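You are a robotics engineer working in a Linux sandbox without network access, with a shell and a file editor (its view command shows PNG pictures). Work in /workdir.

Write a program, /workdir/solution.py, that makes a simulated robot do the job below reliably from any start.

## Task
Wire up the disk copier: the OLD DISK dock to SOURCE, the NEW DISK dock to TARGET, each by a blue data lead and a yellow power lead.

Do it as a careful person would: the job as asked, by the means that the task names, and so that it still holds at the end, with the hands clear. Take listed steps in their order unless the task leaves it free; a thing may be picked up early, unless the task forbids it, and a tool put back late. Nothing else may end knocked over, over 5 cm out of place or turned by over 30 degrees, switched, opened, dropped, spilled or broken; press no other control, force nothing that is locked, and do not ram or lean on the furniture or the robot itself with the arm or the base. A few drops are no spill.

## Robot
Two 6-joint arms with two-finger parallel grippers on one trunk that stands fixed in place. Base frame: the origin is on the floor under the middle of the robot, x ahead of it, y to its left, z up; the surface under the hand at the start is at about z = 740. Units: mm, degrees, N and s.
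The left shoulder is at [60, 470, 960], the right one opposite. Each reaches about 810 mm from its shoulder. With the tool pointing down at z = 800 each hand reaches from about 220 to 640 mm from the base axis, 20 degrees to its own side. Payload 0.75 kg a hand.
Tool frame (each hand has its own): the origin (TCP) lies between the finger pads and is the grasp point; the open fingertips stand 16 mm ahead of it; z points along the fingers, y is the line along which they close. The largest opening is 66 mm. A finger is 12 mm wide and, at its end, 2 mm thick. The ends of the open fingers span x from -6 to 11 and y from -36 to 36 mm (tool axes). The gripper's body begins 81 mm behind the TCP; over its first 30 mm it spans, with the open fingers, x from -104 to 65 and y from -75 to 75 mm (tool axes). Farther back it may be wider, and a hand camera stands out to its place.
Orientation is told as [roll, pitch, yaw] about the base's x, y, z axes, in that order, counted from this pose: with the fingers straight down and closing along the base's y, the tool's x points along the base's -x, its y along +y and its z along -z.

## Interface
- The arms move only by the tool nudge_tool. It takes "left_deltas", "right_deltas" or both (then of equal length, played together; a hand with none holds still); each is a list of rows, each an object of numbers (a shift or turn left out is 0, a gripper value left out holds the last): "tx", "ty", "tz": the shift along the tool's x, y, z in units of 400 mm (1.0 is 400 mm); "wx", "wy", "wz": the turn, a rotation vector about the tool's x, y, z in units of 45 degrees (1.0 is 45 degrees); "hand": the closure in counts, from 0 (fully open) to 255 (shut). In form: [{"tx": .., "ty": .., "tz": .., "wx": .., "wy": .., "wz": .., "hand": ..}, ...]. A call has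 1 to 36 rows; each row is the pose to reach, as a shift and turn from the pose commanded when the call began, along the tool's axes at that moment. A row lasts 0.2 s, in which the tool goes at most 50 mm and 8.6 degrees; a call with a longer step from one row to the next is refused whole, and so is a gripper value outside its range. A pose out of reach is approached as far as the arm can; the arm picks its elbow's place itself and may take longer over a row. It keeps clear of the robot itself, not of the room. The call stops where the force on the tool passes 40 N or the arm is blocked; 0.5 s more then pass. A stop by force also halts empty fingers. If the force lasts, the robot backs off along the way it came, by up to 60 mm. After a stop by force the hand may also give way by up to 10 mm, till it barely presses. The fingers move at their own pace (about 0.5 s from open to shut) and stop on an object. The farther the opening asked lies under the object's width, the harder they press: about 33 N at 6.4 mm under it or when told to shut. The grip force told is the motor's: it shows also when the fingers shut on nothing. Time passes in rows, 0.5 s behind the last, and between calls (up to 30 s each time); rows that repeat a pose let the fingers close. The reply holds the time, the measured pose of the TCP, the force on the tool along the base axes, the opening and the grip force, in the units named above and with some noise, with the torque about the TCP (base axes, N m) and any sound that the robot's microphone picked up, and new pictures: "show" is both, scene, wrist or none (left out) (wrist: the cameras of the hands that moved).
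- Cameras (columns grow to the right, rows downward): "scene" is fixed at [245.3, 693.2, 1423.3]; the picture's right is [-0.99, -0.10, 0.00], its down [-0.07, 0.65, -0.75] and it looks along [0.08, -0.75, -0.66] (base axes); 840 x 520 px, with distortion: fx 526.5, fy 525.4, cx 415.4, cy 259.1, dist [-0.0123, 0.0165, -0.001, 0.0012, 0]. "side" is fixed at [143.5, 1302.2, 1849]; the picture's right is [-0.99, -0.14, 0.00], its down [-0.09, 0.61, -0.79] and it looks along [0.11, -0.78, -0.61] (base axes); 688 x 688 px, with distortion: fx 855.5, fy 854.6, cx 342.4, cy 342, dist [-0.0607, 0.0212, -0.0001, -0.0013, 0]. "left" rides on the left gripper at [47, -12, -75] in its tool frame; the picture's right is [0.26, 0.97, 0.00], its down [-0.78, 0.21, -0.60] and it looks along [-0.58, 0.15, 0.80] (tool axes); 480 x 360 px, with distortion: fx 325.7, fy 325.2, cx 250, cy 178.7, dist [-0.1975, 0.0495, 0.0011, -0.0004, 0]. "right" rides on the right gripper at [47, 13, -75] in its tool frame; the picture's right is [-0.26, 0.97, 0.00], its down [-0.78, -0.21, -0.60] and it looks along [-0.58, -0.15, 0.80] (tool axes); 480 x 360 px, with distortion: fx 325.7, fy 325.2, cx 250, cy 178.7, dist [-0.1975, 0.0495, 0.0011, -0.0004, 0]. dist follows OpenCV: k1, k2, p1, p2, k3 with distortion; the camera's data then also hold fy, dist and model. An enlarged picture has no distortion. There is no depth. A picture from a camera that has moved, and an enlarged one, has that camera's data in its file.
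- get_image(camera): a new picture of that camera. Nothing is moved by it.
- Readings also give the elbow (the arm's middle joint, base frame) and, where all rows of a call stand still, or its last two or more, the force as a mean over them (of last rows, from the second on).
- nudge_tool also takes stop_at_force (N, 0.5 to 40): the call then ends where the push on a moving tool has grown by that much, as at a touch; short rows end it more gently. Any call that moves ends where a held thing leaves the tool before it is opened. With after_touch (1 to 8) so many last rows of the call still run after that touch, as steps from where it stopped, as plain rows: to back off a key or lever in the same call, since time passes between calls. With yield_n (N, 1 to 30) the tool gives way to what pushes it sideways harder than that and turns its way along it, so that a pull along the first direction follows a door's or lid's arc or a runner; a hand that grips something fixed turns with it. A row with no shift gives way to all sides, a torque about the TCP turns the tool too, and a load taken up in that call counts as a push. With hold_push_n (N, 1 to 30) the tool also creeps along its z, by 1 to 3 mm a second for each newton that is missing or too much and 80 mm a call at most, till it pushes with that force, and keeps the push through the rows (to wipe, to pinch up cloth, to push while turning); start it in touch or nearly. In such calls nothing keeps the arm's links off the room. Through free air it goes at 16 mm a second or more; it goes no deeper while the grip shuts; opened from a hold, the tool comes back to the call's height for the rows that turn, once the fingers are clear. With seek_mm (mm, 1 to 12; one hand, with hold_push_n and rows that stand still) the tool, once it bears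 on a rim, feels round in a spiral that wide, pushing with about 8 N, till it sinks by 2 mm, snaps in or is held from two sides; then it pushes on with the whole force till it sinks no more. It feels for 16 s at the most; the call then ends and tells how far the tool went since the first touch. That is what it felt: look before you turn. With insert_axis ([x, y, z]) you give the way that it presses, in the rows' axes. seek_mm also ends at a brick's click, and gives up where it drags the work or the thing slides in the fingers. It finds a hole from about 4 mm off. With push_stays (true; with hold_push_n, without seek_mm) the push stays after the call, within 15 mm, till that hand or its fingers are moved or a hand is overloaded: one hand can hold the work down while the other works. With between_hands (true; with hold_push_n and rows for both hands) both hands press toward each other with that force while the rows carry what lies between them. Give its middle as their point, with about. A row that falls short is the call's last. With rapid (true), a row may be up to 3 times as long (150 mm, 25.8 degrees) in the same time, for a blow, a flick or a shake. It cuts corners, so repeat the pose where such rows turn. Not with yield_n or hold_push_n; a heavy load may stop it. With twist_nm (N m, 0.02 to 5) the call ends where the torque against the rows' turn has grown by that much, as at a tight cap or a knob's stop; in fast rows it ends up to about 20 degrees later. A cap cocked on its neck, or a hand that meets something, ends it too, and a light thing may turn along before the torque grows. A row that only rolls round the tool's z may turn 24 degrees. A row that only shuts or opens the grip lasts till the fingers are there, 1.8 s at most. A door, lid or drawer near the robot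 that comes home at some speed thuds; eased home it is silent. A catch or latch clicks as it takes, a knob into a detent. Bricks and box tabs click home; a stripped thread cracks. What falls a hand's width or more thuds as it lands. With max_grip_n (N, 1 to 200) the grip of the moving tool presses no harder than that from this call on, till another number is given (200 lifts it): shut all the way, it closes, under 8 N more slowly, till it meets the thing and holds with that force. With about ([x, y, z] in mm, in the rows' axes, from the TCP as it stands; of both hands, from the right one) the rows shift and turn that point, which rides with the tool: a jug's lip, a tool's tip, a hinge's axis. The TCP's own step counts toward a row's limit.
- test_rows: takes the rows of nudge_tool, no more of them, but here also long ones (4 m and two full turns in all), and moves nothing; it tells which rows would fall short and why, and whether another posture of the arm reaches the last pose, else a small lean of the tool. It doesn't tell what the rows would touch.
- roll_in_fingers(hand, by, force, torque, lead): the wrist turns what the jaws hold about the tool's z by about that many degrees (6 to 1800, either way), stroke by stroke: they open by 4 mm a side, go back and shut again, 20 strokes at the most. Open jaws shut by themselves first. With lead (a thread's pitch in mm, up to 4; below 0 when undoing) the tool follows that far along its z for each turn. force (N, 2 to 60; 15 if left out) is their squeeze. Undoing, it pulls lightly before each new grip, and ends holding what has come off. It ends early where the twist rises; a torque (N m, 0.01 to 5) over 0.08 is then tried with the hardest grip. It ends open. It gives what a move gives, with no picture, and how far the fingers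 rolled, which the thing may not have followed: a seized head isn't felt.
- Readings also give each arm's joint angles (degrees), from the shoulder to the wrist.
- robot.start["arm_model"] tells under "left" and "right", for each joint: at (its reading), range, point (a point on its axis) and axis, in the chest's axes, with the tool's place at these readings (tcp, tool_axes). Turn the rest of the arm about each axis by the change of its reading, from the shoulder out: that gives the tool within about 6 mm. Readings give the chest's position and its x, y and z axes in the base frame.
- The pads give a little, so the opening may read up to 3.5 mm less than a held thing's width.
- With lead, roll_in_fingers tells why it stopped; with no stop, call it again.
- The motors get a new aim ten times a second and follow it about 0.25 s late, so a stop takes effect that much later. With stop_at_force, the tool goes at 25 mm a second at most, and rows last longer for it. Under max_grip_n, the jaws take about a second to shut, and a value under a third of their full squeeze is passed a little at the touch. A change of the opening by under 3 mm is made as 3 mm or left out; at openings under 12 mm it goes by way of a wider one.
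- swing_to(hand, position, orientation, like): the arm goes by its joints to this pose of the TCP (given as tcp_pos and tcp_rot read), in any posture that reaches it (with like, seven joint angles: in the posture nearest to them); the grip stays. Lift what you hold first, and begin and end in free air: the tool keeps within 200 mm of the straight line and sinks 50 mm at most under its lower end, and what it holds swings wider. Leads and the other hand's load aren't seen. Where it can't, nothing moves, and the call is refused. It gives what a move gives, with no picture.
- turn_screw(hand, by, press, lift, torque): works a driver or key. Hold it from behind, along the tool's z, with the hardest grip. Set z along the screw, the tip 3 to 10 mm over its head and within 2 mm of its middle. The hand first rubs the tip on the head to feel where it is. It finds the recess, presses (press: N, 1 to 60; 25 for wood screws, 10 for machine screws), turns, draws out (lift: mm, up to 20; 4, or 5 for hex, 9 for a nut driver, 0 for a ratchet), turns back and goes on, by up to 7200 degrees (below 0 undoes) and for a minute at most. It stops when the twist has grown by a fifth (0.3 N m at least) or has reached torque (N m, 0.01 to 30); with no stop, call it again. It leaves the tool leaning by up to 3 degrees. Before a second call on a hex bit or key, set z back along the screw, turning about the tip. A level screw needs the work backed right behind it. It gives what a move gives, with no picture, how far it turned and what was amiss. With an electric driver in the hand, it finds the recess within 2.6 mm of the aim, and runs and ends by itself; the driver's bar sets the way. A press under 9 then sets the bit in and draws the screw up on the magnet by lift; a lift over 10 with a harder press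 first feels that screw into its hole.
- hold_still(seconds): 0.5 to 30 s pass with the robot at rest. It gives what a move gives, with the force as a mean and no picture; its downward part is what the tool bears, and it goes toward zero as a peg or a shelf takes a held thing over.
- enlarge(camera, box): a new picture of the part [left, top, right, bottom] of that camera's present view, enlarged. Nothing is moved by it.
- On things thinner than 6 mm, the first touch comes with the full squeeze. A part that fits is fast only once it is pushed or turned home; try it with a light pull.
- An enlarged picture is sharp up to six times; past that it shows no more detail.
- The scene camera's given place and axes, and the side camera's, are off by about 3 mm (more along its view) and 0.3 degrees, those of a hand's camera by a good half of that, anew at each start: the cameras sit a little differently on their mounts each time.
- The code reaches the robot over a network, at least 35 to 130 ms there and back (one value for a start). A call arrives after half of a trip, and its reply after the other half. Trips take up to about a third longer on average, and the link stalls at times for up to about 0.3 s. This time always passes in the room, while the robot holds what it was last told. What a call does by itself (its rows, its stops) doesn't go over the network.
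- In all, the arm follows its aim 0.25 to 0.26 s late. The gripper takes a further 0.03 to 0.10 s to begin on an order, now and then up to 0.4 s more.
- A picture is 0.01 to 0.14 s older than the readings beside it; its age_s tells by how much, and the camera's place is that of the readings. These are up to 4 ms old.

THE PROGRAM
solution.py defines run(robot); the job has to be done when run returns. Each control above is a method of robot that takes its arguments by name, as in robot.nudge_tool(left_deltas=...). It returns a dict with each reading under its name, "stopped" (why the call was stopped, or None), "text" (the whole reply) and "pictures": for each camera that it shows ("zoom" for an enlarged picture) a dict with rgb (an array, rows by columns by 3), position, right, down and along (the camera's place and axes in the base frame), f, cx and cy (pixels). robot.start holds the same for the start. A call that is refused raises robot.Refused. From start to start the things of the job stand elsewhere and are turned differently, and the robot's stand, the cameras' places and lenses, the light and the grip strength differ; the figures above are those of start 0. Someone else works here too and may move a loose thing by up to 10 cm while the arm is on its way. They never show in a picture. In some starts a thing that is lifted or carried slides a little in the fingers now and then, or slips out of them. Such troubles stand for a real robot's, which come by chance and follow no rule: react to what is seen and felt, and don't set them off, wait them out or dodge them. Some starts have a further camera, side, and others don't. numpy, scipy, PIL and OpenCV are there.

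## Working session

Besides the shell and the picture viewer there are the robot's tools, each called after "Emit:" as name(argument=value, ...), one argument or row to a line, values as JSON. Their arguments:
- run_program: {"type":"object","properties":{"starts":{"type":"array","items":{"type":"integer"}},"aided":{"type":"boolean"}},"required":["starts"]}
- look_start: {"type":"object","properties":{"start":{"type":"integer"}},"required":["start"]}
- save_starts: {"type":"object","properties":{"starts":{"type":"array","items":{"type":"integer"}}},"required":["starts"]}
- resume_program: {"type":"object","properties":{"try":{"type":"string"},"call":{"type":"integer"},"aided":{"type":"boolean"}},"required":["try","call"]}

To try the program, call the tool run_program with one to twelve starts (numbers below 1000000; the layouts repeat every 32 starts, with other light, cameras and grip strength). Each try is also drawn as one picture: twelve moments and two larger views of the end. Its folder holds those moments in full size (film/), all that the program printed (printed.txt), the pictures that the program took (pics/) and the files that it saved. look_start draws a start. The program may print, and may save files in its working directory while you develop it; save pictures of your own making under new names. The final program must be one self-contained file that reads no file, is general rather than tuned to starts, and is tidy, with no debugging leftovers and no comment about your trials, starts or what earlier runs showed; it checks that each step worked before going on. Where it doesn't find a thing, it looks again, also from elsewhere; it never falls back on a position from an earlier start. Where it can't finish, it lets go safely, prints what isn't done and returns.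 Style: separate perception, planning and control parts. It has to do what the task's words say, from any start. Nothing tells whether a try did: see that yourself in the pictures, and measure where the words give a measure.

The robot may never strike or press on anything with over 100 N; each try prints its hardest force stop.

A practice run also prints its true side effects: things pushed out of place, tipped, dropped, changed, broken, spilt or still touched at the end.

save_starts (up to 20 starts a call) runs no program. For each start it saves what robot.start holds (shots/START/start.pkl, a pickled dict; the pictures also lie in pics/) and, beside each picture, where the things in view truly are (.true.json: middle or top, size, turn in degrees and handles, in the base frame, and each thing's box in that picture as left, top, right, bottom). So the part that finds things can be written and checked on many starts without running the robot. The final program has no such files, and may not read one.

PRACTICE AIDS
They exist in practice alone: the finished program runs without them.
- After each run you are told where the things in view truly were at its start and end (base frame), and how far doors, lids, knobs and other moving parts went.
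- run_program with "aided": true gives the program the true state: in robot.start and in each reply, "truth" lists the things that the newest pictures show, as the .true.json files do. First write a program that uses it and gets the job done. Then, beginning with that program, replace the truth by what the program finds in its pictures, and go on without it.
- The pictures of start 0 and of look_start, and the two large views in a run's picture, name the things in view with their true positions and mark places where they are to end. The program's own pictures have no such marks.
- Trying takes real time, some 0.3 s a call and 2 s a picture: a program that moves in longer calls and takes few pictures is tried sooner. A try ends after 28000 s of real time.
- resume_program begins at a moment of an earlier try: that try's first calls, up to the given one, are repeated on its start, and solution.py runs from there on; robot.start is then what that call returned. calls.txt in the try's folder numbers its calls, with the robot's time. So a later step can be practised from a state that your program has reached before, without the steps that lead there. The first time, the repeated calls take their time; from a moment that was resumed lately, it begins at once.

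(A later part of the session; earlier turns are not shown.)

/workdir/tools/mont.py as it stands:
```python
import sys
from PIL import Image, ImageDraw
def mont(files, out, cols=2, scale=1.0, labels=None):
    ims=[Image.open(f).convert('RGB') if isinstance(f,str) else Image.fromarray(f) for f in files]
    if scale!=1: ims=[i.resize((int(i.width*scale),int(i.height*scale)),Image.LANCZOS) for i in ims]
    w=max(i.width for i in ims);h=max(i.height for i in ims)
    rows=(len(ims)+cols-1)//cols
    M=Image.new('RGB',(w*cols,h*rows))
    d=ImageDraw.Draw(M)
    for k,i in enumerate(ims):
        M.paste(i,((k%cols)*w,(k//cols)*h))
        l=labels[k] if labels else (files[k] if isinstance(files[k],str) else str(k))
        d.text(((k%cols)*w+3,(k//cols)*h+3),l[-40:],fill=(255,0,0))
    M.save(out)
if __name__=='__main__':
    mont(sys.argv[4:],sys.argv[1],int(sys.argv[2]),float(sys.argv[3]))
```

View /workdir/view/a.png

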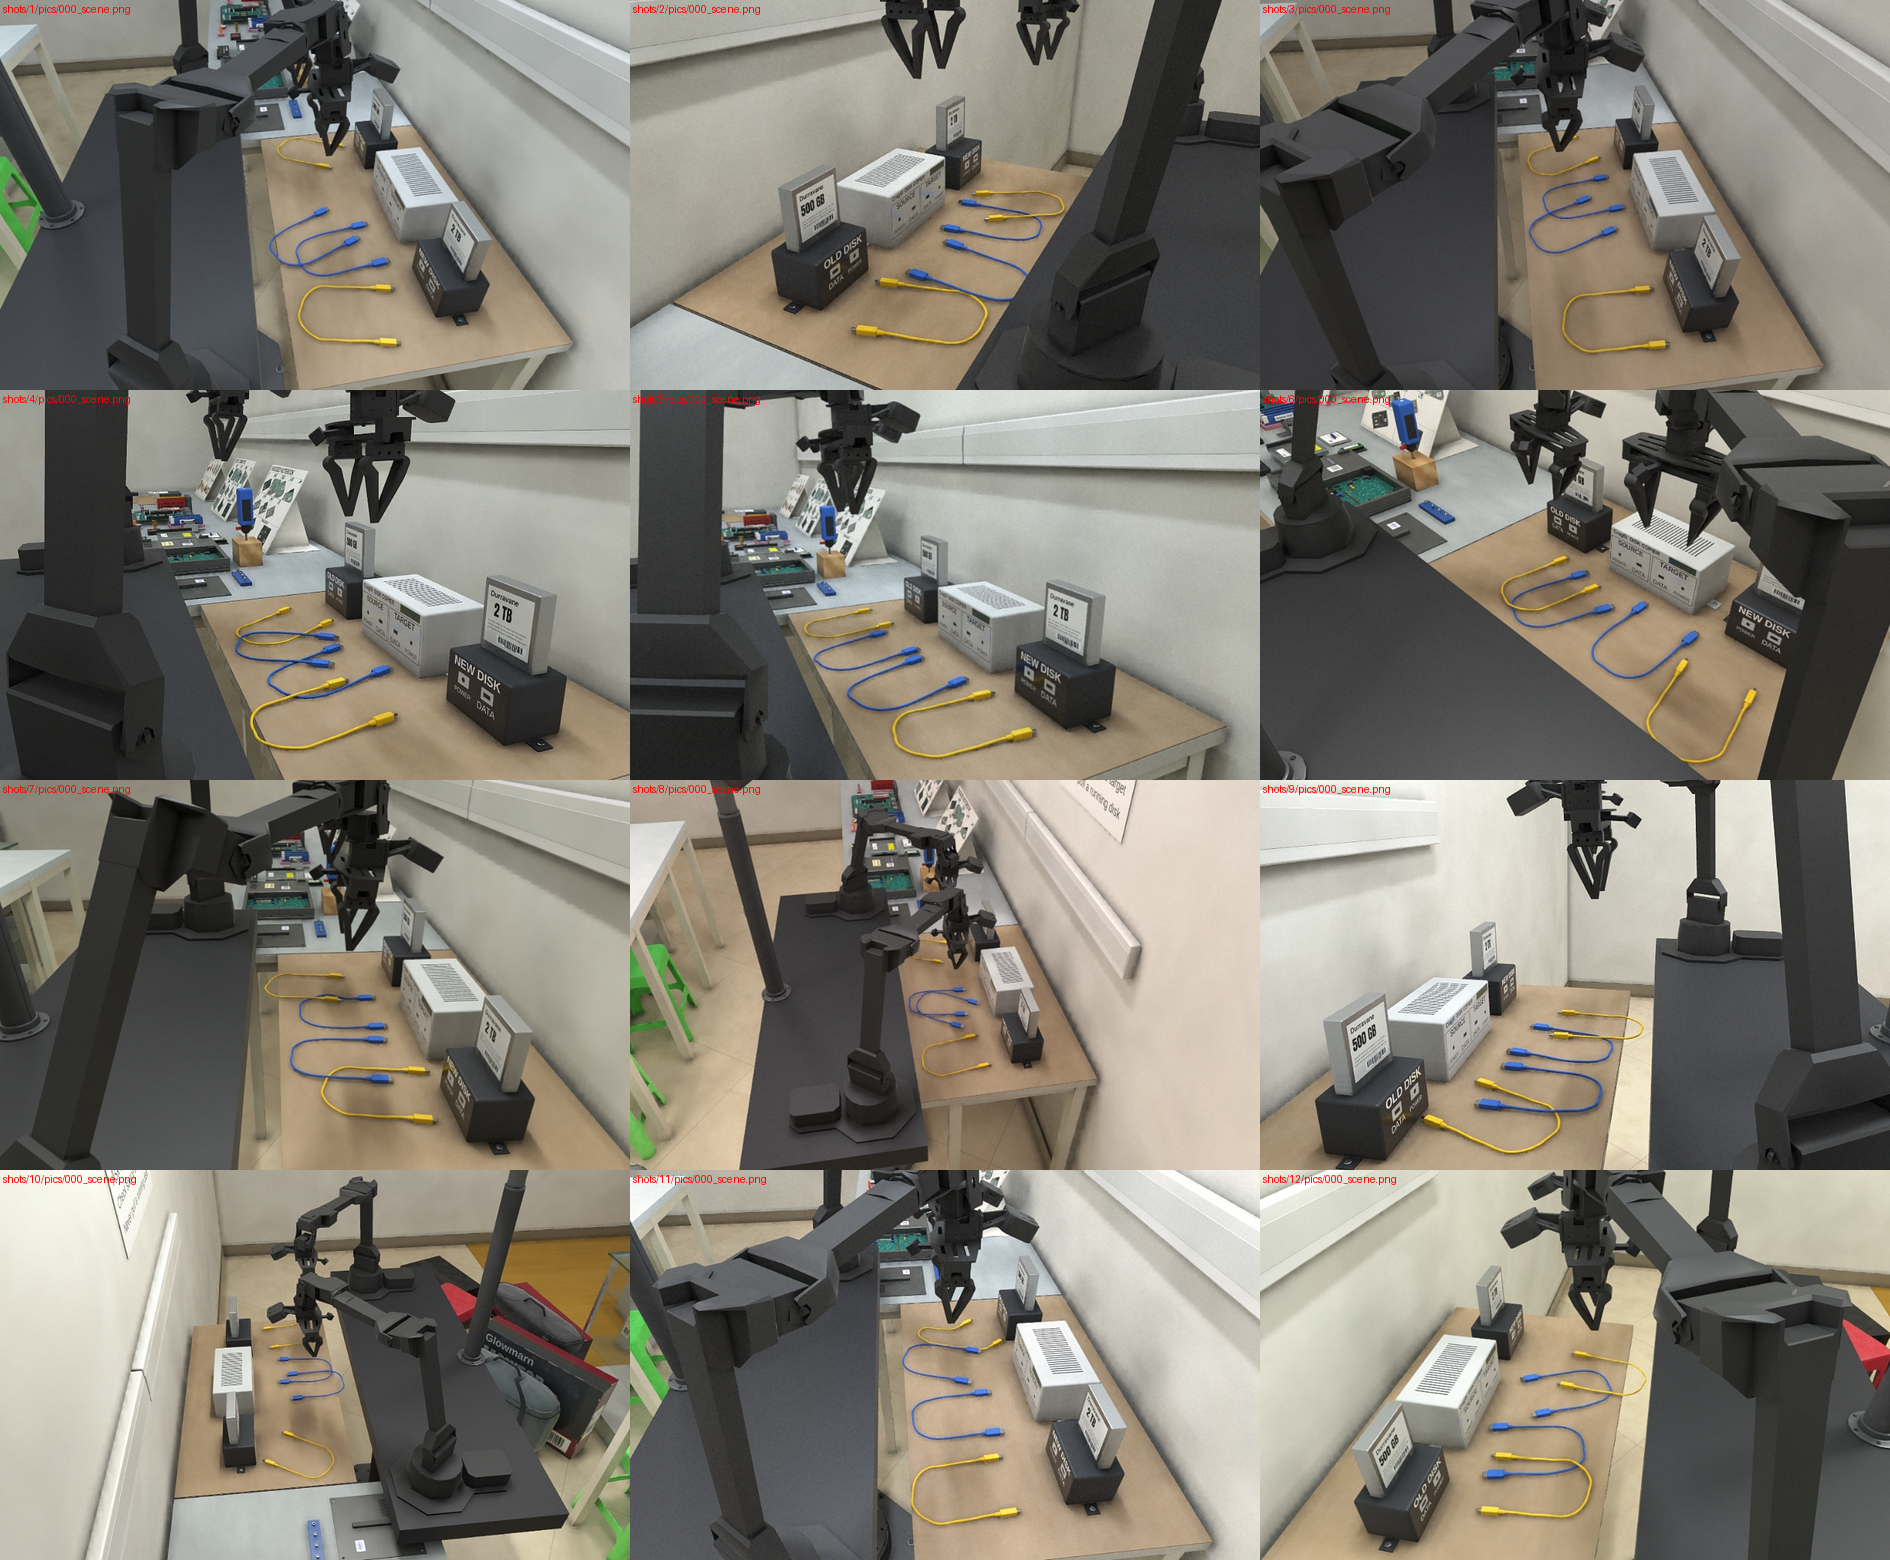

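View /workdir/view/b.png

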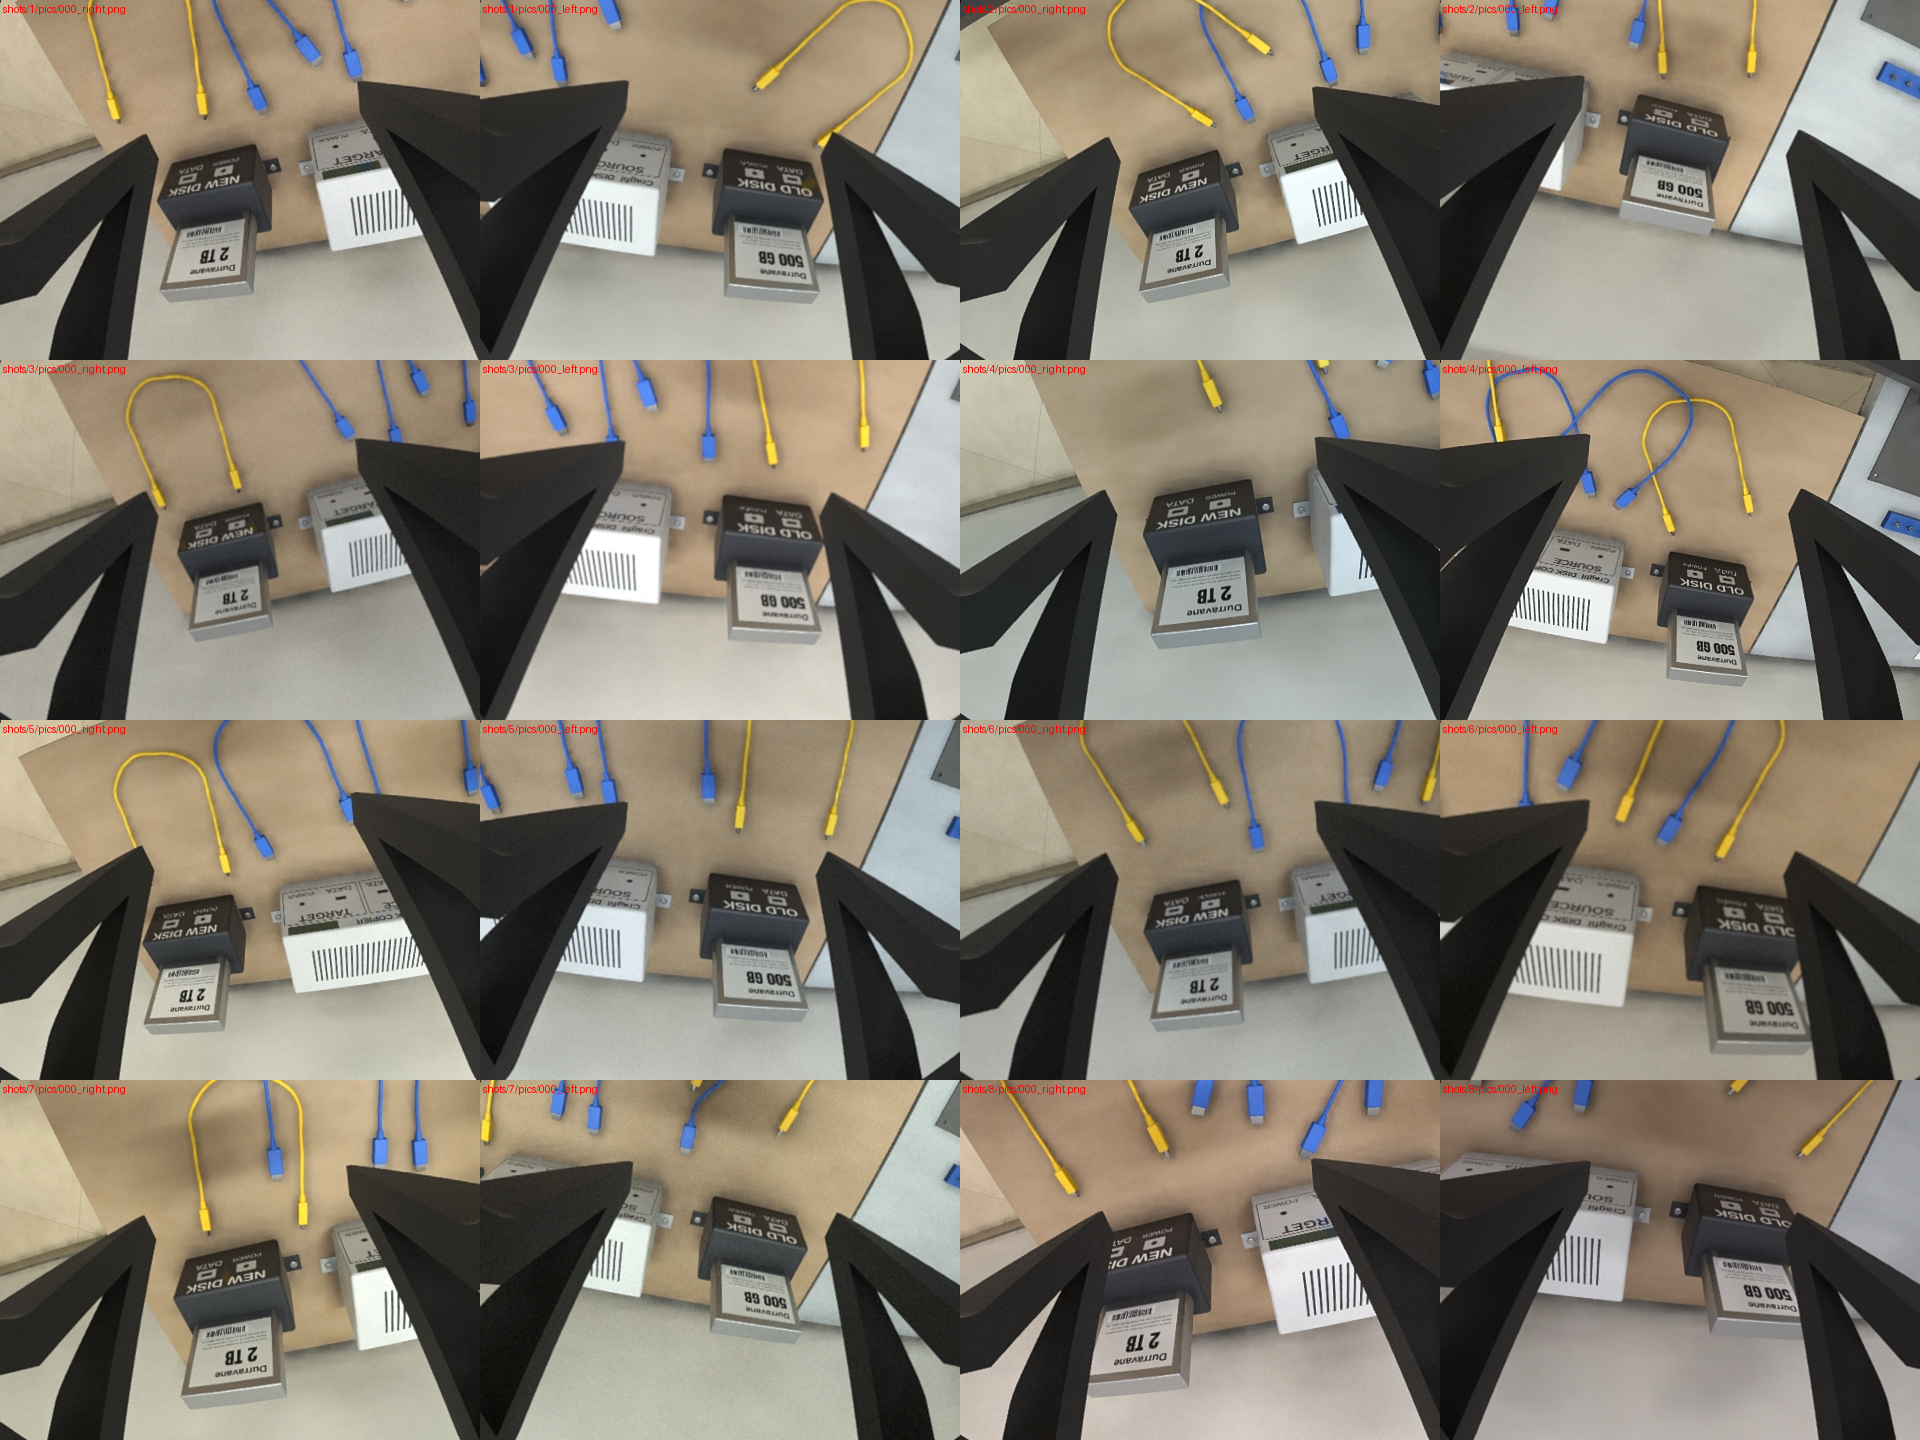

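```bash
cd /workdir; python3 tools/mont.py view/a.png 8 0.5 $(for i in $(seq 9 31); do echo shots/$i/pics/000_right.png shots/$i/pics/000_left.png; done)
python3 - <<'EOF'
from PIL import Image
im=Image.open('shots/2/pics/000_scene.png').crop((180,110,600,470)).resize((1260,1080),Image.LANCZOS); im.save('view/b.png')
EOF
```

```text
(no output)
```

View /workdir/view/a.png

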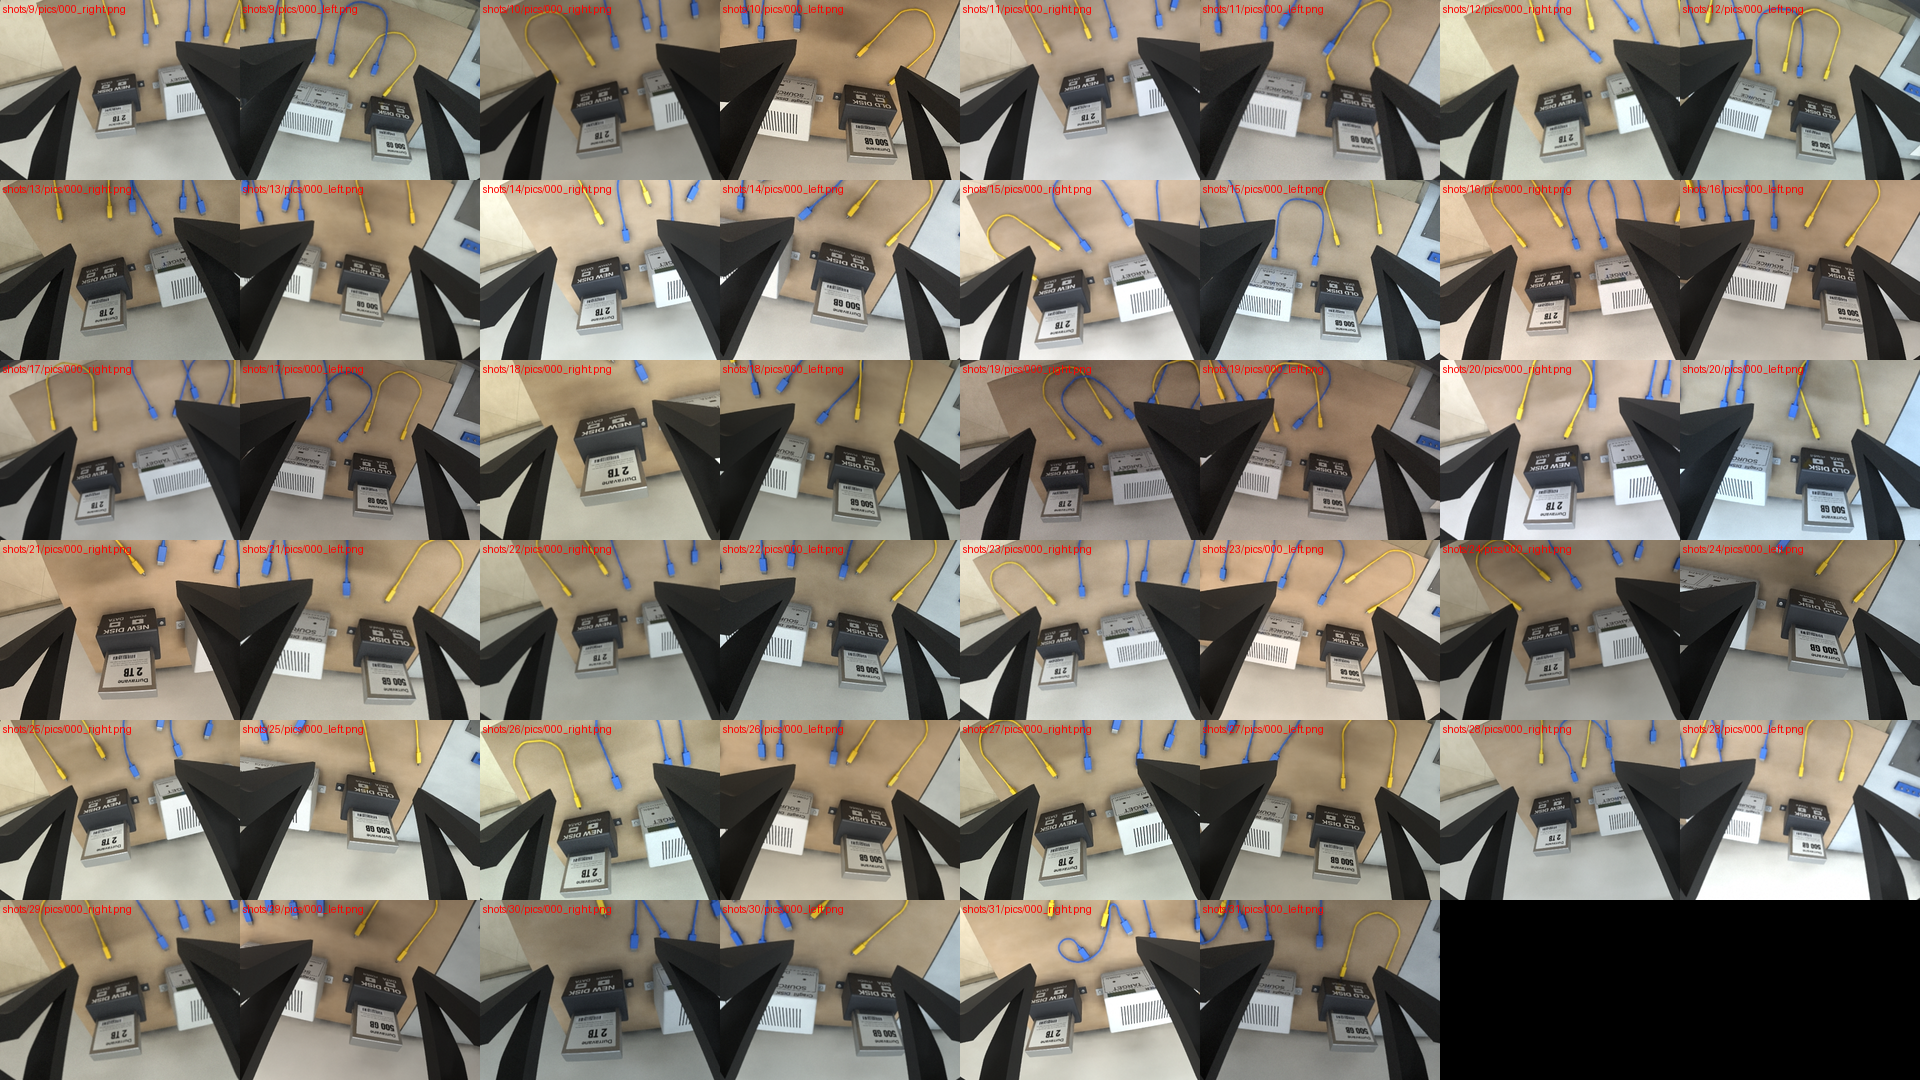

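View /workdir/view/b.png

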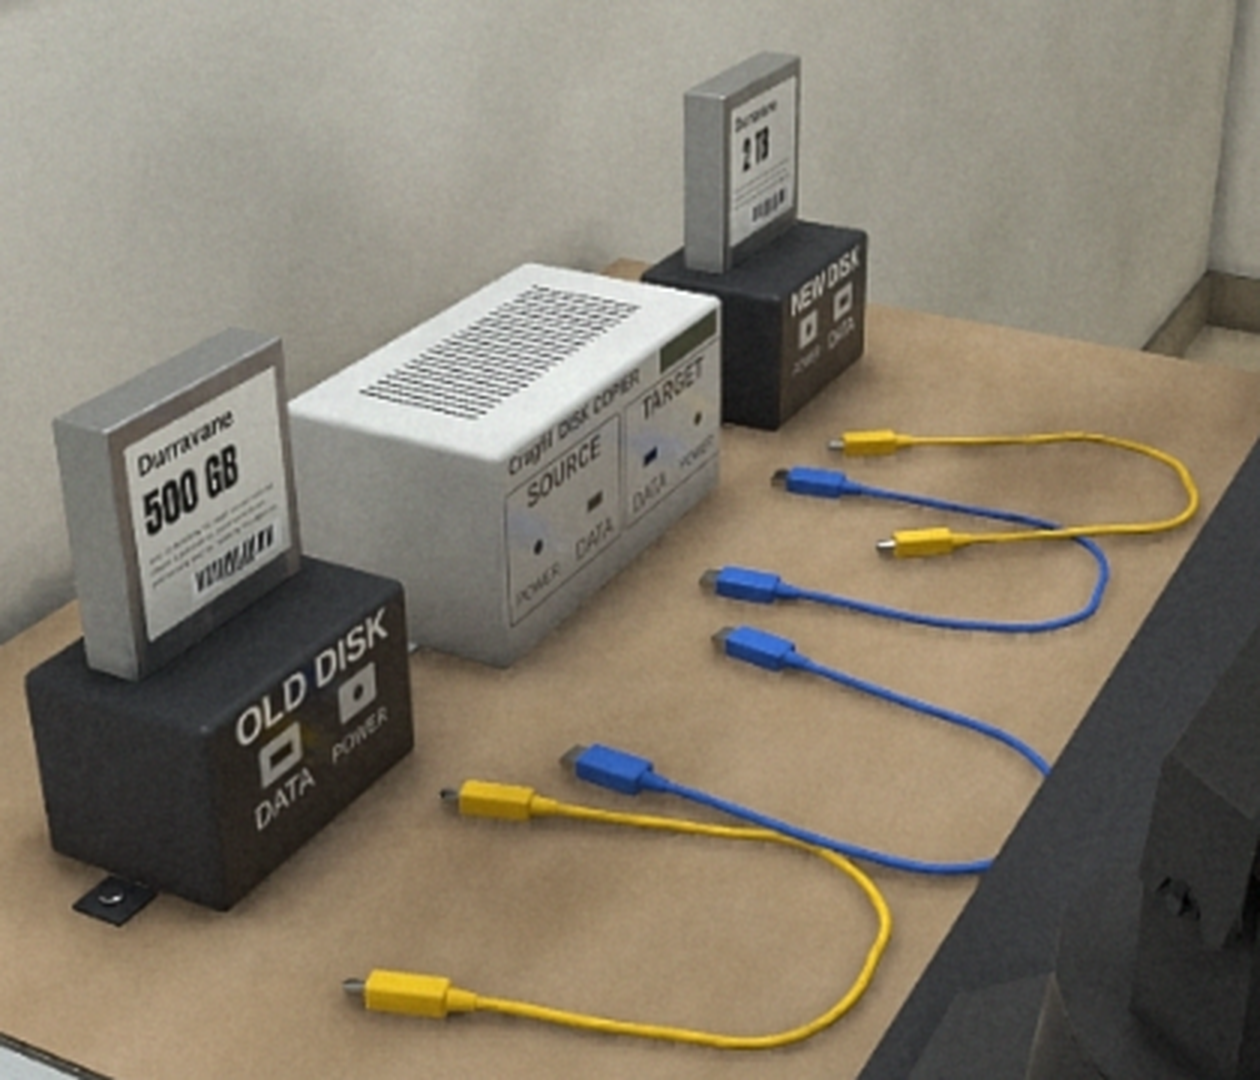

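```bash
cd /workdir; mkdir -p dev; cat > dev/base.py <<'EOF'
import pickle, os, time
import numpy as np, cv2
from scipy.spatial.transform import Rotation as Rot
R0=np.diag([-1.,1,-1])
def rpy(r): return Rot.from_euler('xyz',r,degrees=True).as_matrix()@R0
def to_rpy(R): return Rot.from_matrix(R@R0).as_euler('xyz',degrees=True)
LOG=[]
class Arm:
    def __init__(s,robot,side):
        s.r=robot;s.side=side;s.last=robot.start
        s.p=np.array(robot.start[side+'_tcp_pos'],float);s.R=rpy(robot.start[side+'_tcp_rot'])
    def rows(s,p,R,hand=None,step=35,ang=7,hold=0):
        d=s.R.T@(np.array(p)-s.p);w=Rot.from_matrix(s.R.T@R).as_rotvec(degrees=True)
        n=max(1,int(np.ceil(max(np.linalg.norm(d)/step,np.linalg.norm(w)/ang))))
        rows=[]
        for k in list(range(1,n+1))+[n]*hold:
            a=d*k/n/400;b=w*k/n/45
            row=dict(tx=a[0],ty=a[1],tz=a[2],wx=b[0],wy=b[1],wz=b[2])
            row={k:float(v) for k,v in row.items()}
            if hand is not None: row['hand']=hand
            rows.append(row)
        return rows
    def go(s,p,R=None,hand=None,step=35,ang=7,hold=1,tag='',**kw):
        R=s.R if R is None else R
        o=s.r.nudge_tool(**{s.side+'_deltas':s.rows(p,R,hand,step,ang,hold)},**kw)
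        s.p=np.array(p,float);s.R=R;s.last=o
        print(tag,s.side,'cmd',np.round(s.p,1),np.round(to_rpy(s.R),1),'got',o[s.side+'_tcp_pos'],o[s.side+'_tcp_rot'],'F',o[s.side+'_ft_force'],'w',o[s.side+'_grip_width'],o[s.side+'_gripper_force'],'q',o[s.side+'_joint angles'],o['stopped'],'t',o['clock'])
        LOG.append((tag,s.side,s.p.copy(),s.R.copy(),o))
        return o
def rec(tag,o):
    LOG.append((tag,None,None,None,o));return o
def dump():
    pickle.dump(LOG,open('log.pkl','wb'))
EOF
cat > dev/e1.py <<'EOF'
def run(robot):
    print(os.getcwd(), [a for a in dir(robot) if not a.startswith('_')])
    print(robot.start.get('truth'))
    L=Arm(robot,'left');R=Arm(robot,'right')
    rec('start',robot.start)
    R.go([330,-330,1000],rpy([0,-10,0]),show='wrist',tag='r0')
    for y in (240,40):
        o=L.go([380,y,900],rpy([0,-20,0]),show='wrist',tag='l')
        o=L.go([430,y,800],rpy([0,-35,0]),show='both',tag='l')
        print(o['text'])
        o=rec('z',robot.enlarge(camera='left',box=[150,20,390,200]))
        print(o['text'],{k:v for k,v in o['pictures']['zoom'].items() if k!='rgb'},o['pictures']['zoom']['rgb'].shape, list(o))
        o=L.go([380,y,900],rpy([0,-20,0]),tag='l')
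    o=rec('g',robot.get_image(camera='left'));print(o['text'],list(o))
    dump()
EOF
cat dev/base.py dev/e1.py > solution.py
```

```text
(no output)
```

Emit:
run_program(
  starts=[0],
  aided=true,
)

```text
start 0: the program ran to its end; ended at 13 s after 10 calls; force stops 0; side effects: none; picture: runs/003_start0/film.png
truly, at the start (base frame, mm): blue data lead middle [314.0, -1.0, 744.0]; blue data plug middle [433.0, 28.0, 745.0], turned -108.0 degrees; blue data plug middle [395.0, -88.0, 745.0], turned -103.0 degrees; blue data lead middle [310.0, -107.0, 743.0]; blue data plug middle [405.0, -36.0, 745.0], turned -92.0 degrees; blue data plug middle [422.0, -165.0, 745.0], turned -87.0 degrees; yellow power lead middle [345.0, 232.0, 743.0]; yellow power plug middle [414.0, 332.0, 745.0], turned -64.0 degrees; yellow power plug middle [466.0, 224.0, 745.0], turned -64.0 degrees; yellow power lead middle [248.0, -289.0, 742.0]; yellow power plug middle [331.0, -200.0, 745.0], turned -73.0 degrees; yellow power plug middle [366.0, -315.0, 745.0], turned -73.0 degrees
truly, at the end (base frame, mm): blue data lead middle [314.0, -1.0, 744.0]; blue data plug middle [433.0, 28.0, 745.0], turned -108.0 degrees; blue data plug middle [395.0, -88.0, 745.0], turned -103.0 degrees; blue data lead middle [310.0, -107.0, 743.0]; blue data plug middle [405.0, -36.0, 745.0], turned -92.0 degrees; blue data plug middle [422.0, -165.0, 745.0], turned -87.0 degrees; yellow power lead middle [345.0, 232.0, 743.0]; yellow power plug middle [414.0, 332.0, 745.0], turned -64.0 degrees; yellow power plug middle [466.0, 224.0, 745.0], turned -64.0 degrees; yellow power lead middle [248.0, -289.0, 742.0]; yellow power plug middle [331.0, -200.0, 745.0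], turned -73.0 degrees; yellow power plug middle [366.0, -315.0, 745.0], turned -73.0 degrees
30.5, -14.6, 0.0, 117.5, -4.8, 68.4, 32.0]
right_elbow: [45.2, -478.8, 1264.9]
left joints allow a turn about the tool's z of: [280.0, -60.0]
chest position: [-0.0, -0.1, 960.1]
chest axes: [[1.0, 0.0, 0.0], [0.0, 1.0, 0.0], [0.0, 0.0, 1.0]]
1.82 times; it has an f, cx and cy of its own {'position': array([349. , 222.8, 841.4]), 'right': array([-0.2046,  0.965 , -0.1643]), 'down': array([0.2828, 0.2189, 0.9339]), 'along': array([ 0.9371,  0.1446, -0.3176]), 'f': 593.0, 'cx': 197.7, 'cy': 318.1, 'age_s': 0.033} (358, 480, 3) ['stopped', 'text', '1.82 times; it has an f, cx and cy of its own', 'truth', 'pictures']
l left cmd [380. 240. 900.] [  0. -20.   0.] got [378.2, 241.5, 894.0] [0.1, -19.2, 0.3] F [-0.3, -0.4, -3.1] w 65.9 0.0 q [42.2, 6.5, 0.0, 117.8, -19.0, 43.0, 54.9] None t 7.2
l left cmd [380.  40. 900.] [  0. -20.   0.] got [380.7, 42.2, 901.2] [0.3, -20.1, -0.3] F [-3.2, 5.4, -0.2] w 65.9 0.0 q [59.5, 32.6, 0.0, 75.3, -19.5, 63.3, 66.7] None t 9.2
l left cmd [430.  40. 800.] [  0. -35.   0.] got [429.8, 35.8, 806.6] [-0.5, -35.3, -0.3] F [-0.4, -1.2, 1.1] w 65.9 0.1 q [59.5, 43.9, 0.0, 79.5, -43.6, 45.4, 87.5] None t 10.8
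clock: 10.8
left_tcp_pos: [429.8, 35.8, 806.6]
left_tcp_rot: [-0.5, -35.3, -0.3]
left_ft_force: [-0.4, -1.2, 1.1]
left_moment: [0.09, 0.02, 0.01]
left_grip_width: 65.9
left_gripper_force: 0.1
left_joint angles: [59.5, 43.9, 0.0, 79.5, -43.6, 45.4, 87.5]
left_elbow: [187.0, 253.9, 1135.0]
right_tcp_pos: [330.1, -329.1, 1000.9]
right_tcp_rot: [0.6, -9.8, -0.2]
right_ft_force: [1.5, 1.8, 0.0]
right_moment: [0.01, 0.04, -0.02]
right_grip_width: 65.9
right_gripper_force: 0.0
right_joint angles: [30.5, -14.6, 0.0, 117.6, -4.8, 68.4, 32.0]
right_elbow: [43.9, -479.2, 1265.1]
left joints allow a turn about the tool's z of: [260.0, -80.0]
chest position: [-0.0, -0.1, 960.1]
chest axes: [[1.0, 0.0, 0.0], [0.0, 1.0, 0.0], [0.0, 0.0, 1.0]]
1.82 times; it has an f, cx and cy of its own {'position': array([347.5,  24.1, 841.5]), 'right': array([-0.201 ,  0.9672, -0.1557]), 'down': array([0.2904, 0.2107, 0.9335]), 'along': array([ 0.9356,  0.1423, -0.3232]), 'f': 593.0, 'cx': 197.7, 'cy': 318.1, 'age_s': 0.039} (358, 480, 3) ['stopped', 'text', '1.82 times; it has an f, cx and cy of its own', 'truth', 'pictures']
l left cmd [380.  40. 900.] [  0. -20.   0.] got [380.4, 44.2, 888.9] [1.3, -19.5, -0.1] F [0.5, -0.1, -1.9] w 65.9 0.1 q [59.5, 33.8, 0.0, 75.6, -19.6, 63.0, 67.4] None t 12.5
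taken ['stopped', 'text', 'taken', 'truth', 'pictures']
```

```bash
cd /workdir; ls -R runs/003_start0 | head -50; head -c 3500 runs/003_start0/printed.txt | cut -c1-400; cat runs/003_start0/calls.txt | cut -c1-200; python3 tools/mont.py view/a.png 3 1.3 $(ls runs/003_start0/pics/*.png | grep -v scene | grep -v side | grep -v 000_)
```

```text
runs/003_start0:
calls.txt
film
film.png
log.pkl
pics
printed.txt
solution.py

runs/003_start0/film:
00_0s.png
01_0s.png
02_5s.png
03_5s.png
04_5s.png
05_5s.png
06_11s.png
07_11s.png
08_11s.png
09_11s.png
10_13s.png
11_13s.png

runs/003_start0/pics:
000_left.json
000_left.png
000_right.json
000_right.png
000_scene.json
000_scene.png
000_side.json
000_side.png
001_right.json
001_right.png
002_left.json
002_left.png
003_left.json
003_left.png
003_scene.json
003_scene.png
004_zoom.json
004_zoom.png
006_left.json
006_left.png
007_left.json
007_left.png
007_scene.json
007_scene.png
008_zoom.json
008_zoom.png
/workdir/runs/003_start0 ['Refused', 'start']
[{'name': 'blue data lead', 'centre': [314.0, -1.0, 744.0], 'corners': [[412.0, 35.0, 745.0], [285.0, 53.0, 742.0], [258.0, -29.0, 746.0], [373.0, -82.0, 745.0]], 'top_z': 746.0}, {'name': 'blue data plug', 'centre': [433.0, 28.0, 745.0], 'size': [16.0, 10.0, 49.0], 'yaw': -108.0, 'tilt': 90, 'foot_top_z': [740.0, 750.0]}, {'name': 'blue data plug', 'centre': [395.0, -88.0, 745.0], 'size': [16.0, 
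r0 right cmd [ 330. -330. 1000.] [  0. -10.   0.] got [331.0, -328.4, 1001.7] [0.6, -9.8, -0.1] F [3.0, 2.1, 1.4] w 65.9 0.1 q [30.5, -14.5, 0.0, 117.3, -4.8, 68.5, 32.0] None t 1.8
l left cmd [380. 240. 900.] [  0. -20.   0.] got [378.8, 238.6, 900.3] [0.1, -19.5, 0.0] F [3.4, -2.3, -1.5] w 65.9 0.1 q [42.5, 6.1, 0.0, 116.9, -19.0, 44.1, 54.7] None t 3.8
l left cmd [430. 240. 800.] [  0. -35.   0.] got [431.4, 234.6, 807.2] [-1.0, -35.7, 0.4] F [0.9, -1.2, 1.5] w 65.9 0.1 q [42.4, 22.7, 0.0, 121.7, -73.4, 23.5, 108.6] None t 5.4
clock: 5.4
left_tcp_pos: [431.4, 234.6, 807.2]
left_tcp_rot: [-1.0, -35.7, 0.4]
left_ft_force: [0.9, -1.2, 1.5]
left_moment: [0.03, 0.01, 0.01]
left_grip_width: 65.9
left_gripper_force: 0.1
left_joint angles: [42.4, 22.7, 0.0, 121.7, -73.4, 23.5, 108.6]
left_elbow: [186.0, 354.9, 1214.0]
right_tcp_pos: [330.6, -328.8, 1001.3]
right_tcp_rot: [0.6, -9.8, -0.1]
right_ft_force: [3.2, 2.7, 2.4]
right_moment: [0.02, 0.06, -0.02]
right_grip_width: 65.9
right_gripper_force: 0.1
right_joint angles: [30.5, -14.6, 0.0, 117.5, -4.8, 68.4, 32.0]
right_elbow: [45.2, -478.8, 1264.9]
left joints allow a turn about the tool's z of: [280.0, -60.0]
chest position: [-0.0, -0.1, 960.1]
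chest axes: [[1.0, 0.0, 0.0], [0.0, 1.0, 0.0], [0.0, 0.0, 1.0]]
1.82 times; it has an f, cx and cy of its own {'position': array([349. , 222.8, 841.4]), 'right': array([-0.2046,  0.965 , -0.1643]), 'down': array([0.2828, 0.2189, 0.9339]), 'along': array([ 0.9371,  0.1446, -0.3176]), 'f': 593.0, 'cx': 197.7, 'cy': 318.1, 'age_s
1 1.8 s nudge_tool
2 3.8 s nudge_tool
3 5.4 s nudge_tool
4 5.5 s enlarge
5 7.2 s nudge_tool
6 9.2 s nudge_tool
7 10.8 s nudge_tool
8 10.9 s enlarge
9 12.5 s nudge_tool
10 12.7 s get_image
```

View /workdir/view/a.png

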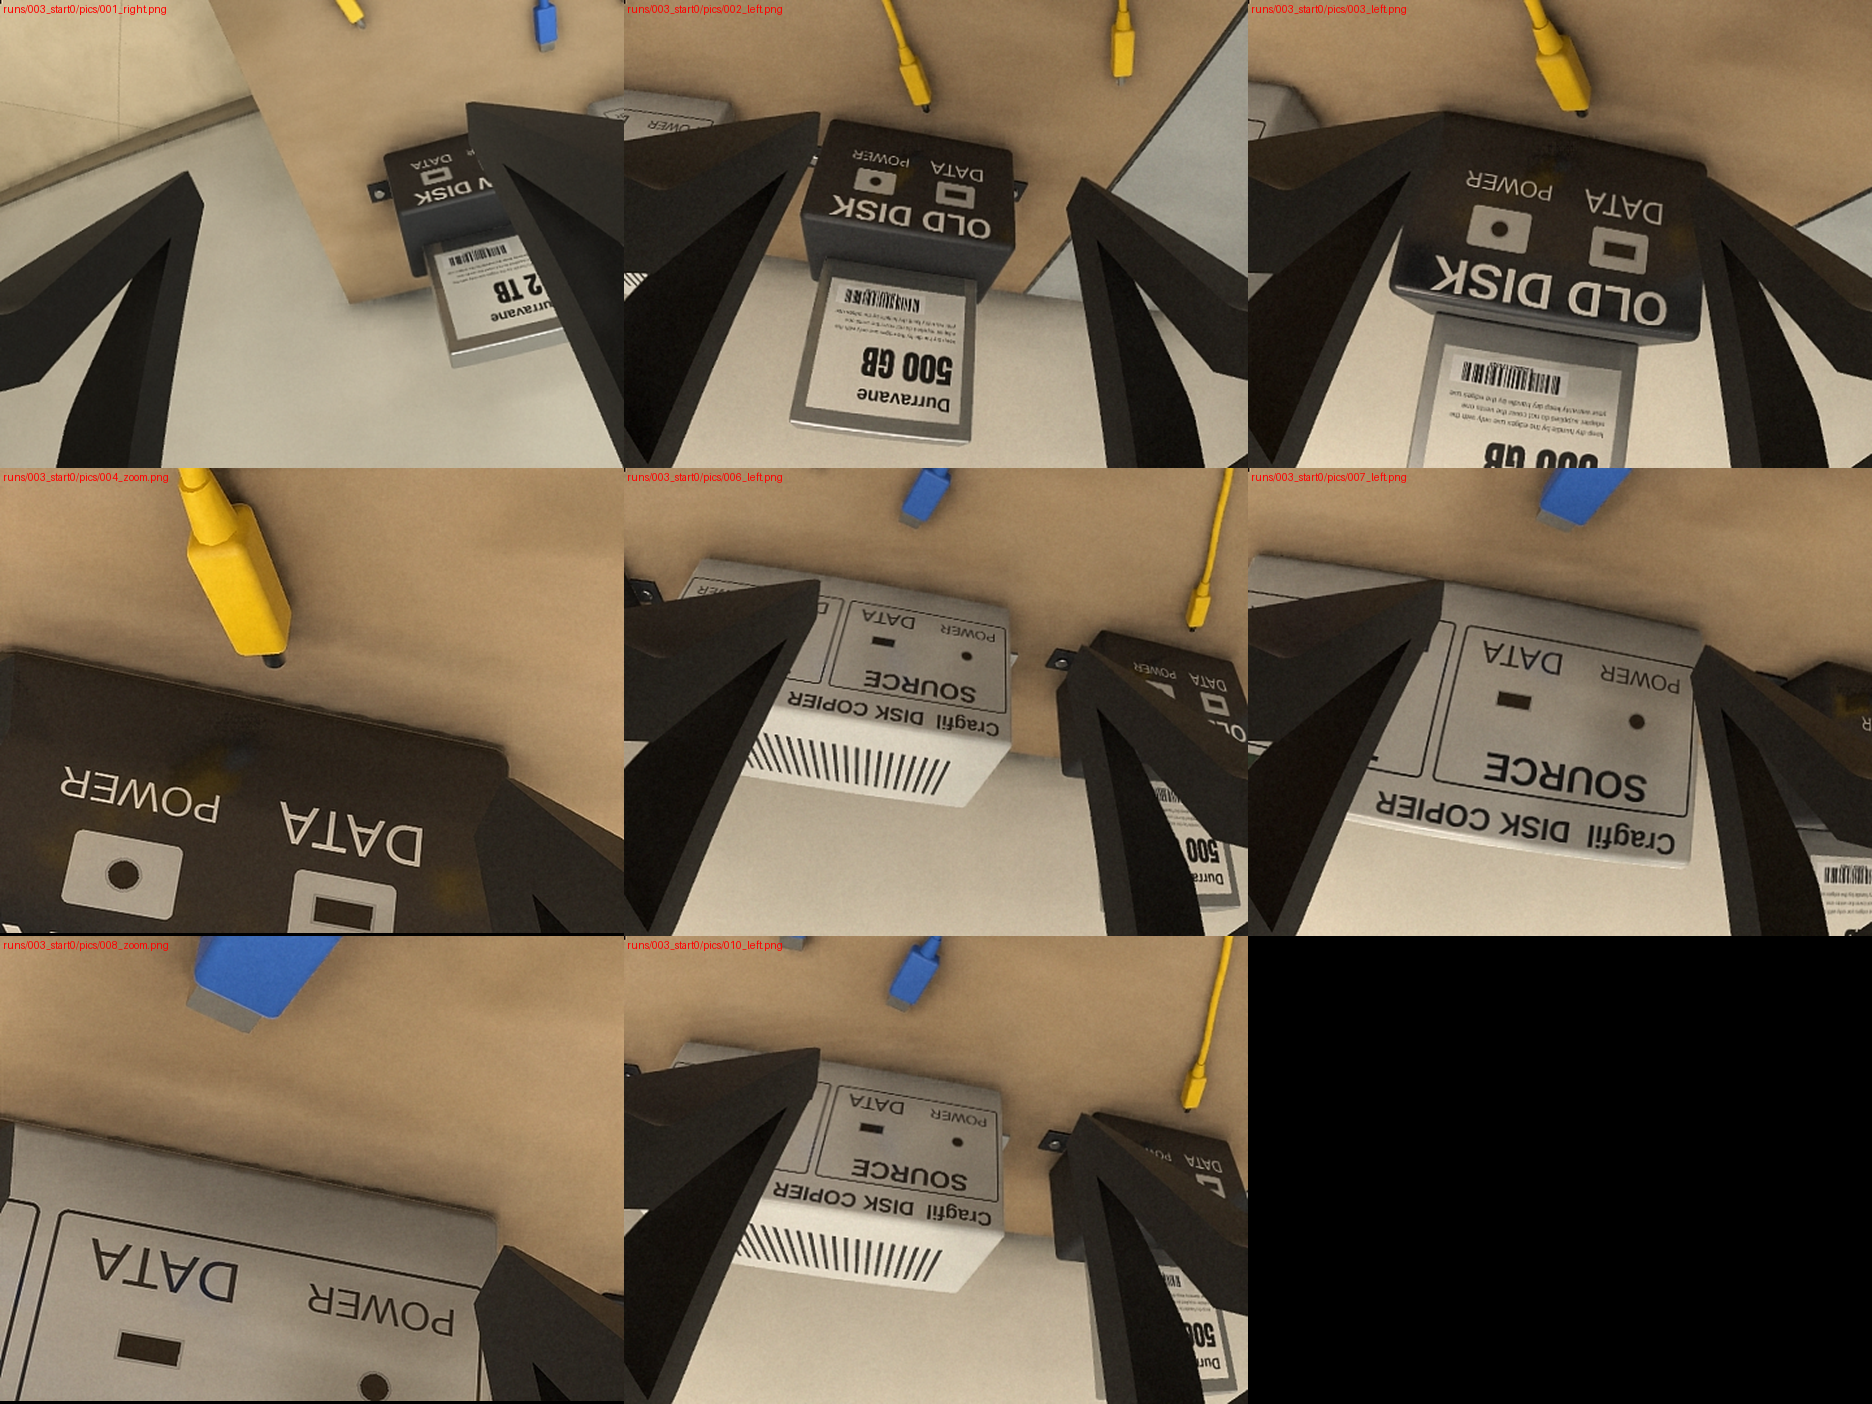

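```bash
cd /workdir; cat > dev/e2.py <<'EOF'
def proj(p,X):
    d=np.array(X)-p['position']
    z=d@p['along'];return np.array([p['cx']+p['f']*(d@p['right'])/z,p['cy']+p['f']*(d@p['down'])/z]),z
def run(robot):
    rec('start',robot.start)
    ys=[t['centre'][1] for t in robot.start['truth'] if 'plug' in t['name']]
    p=robot.start['pictures']['scene']
    y0=np.mean(ys)
    for y in (y0-230,y0,y0+230):
        c,z=proj(p,[530,y,790]);h=p['f']*130/z
        H,W=p['rgb'].shape[:2]
        b=[max(0,c[0]-h),max(0,c[1]-h*.75),min(W,c[0]+h),min(H,c[1]+h*.75)]
        rec('z',robot.enlarge(camera='scene',box=[int(v) for v in b]))
    dump()
EOF
cat dev/base.py dev/e2.py > solution.py
```

```text
(no output)
```

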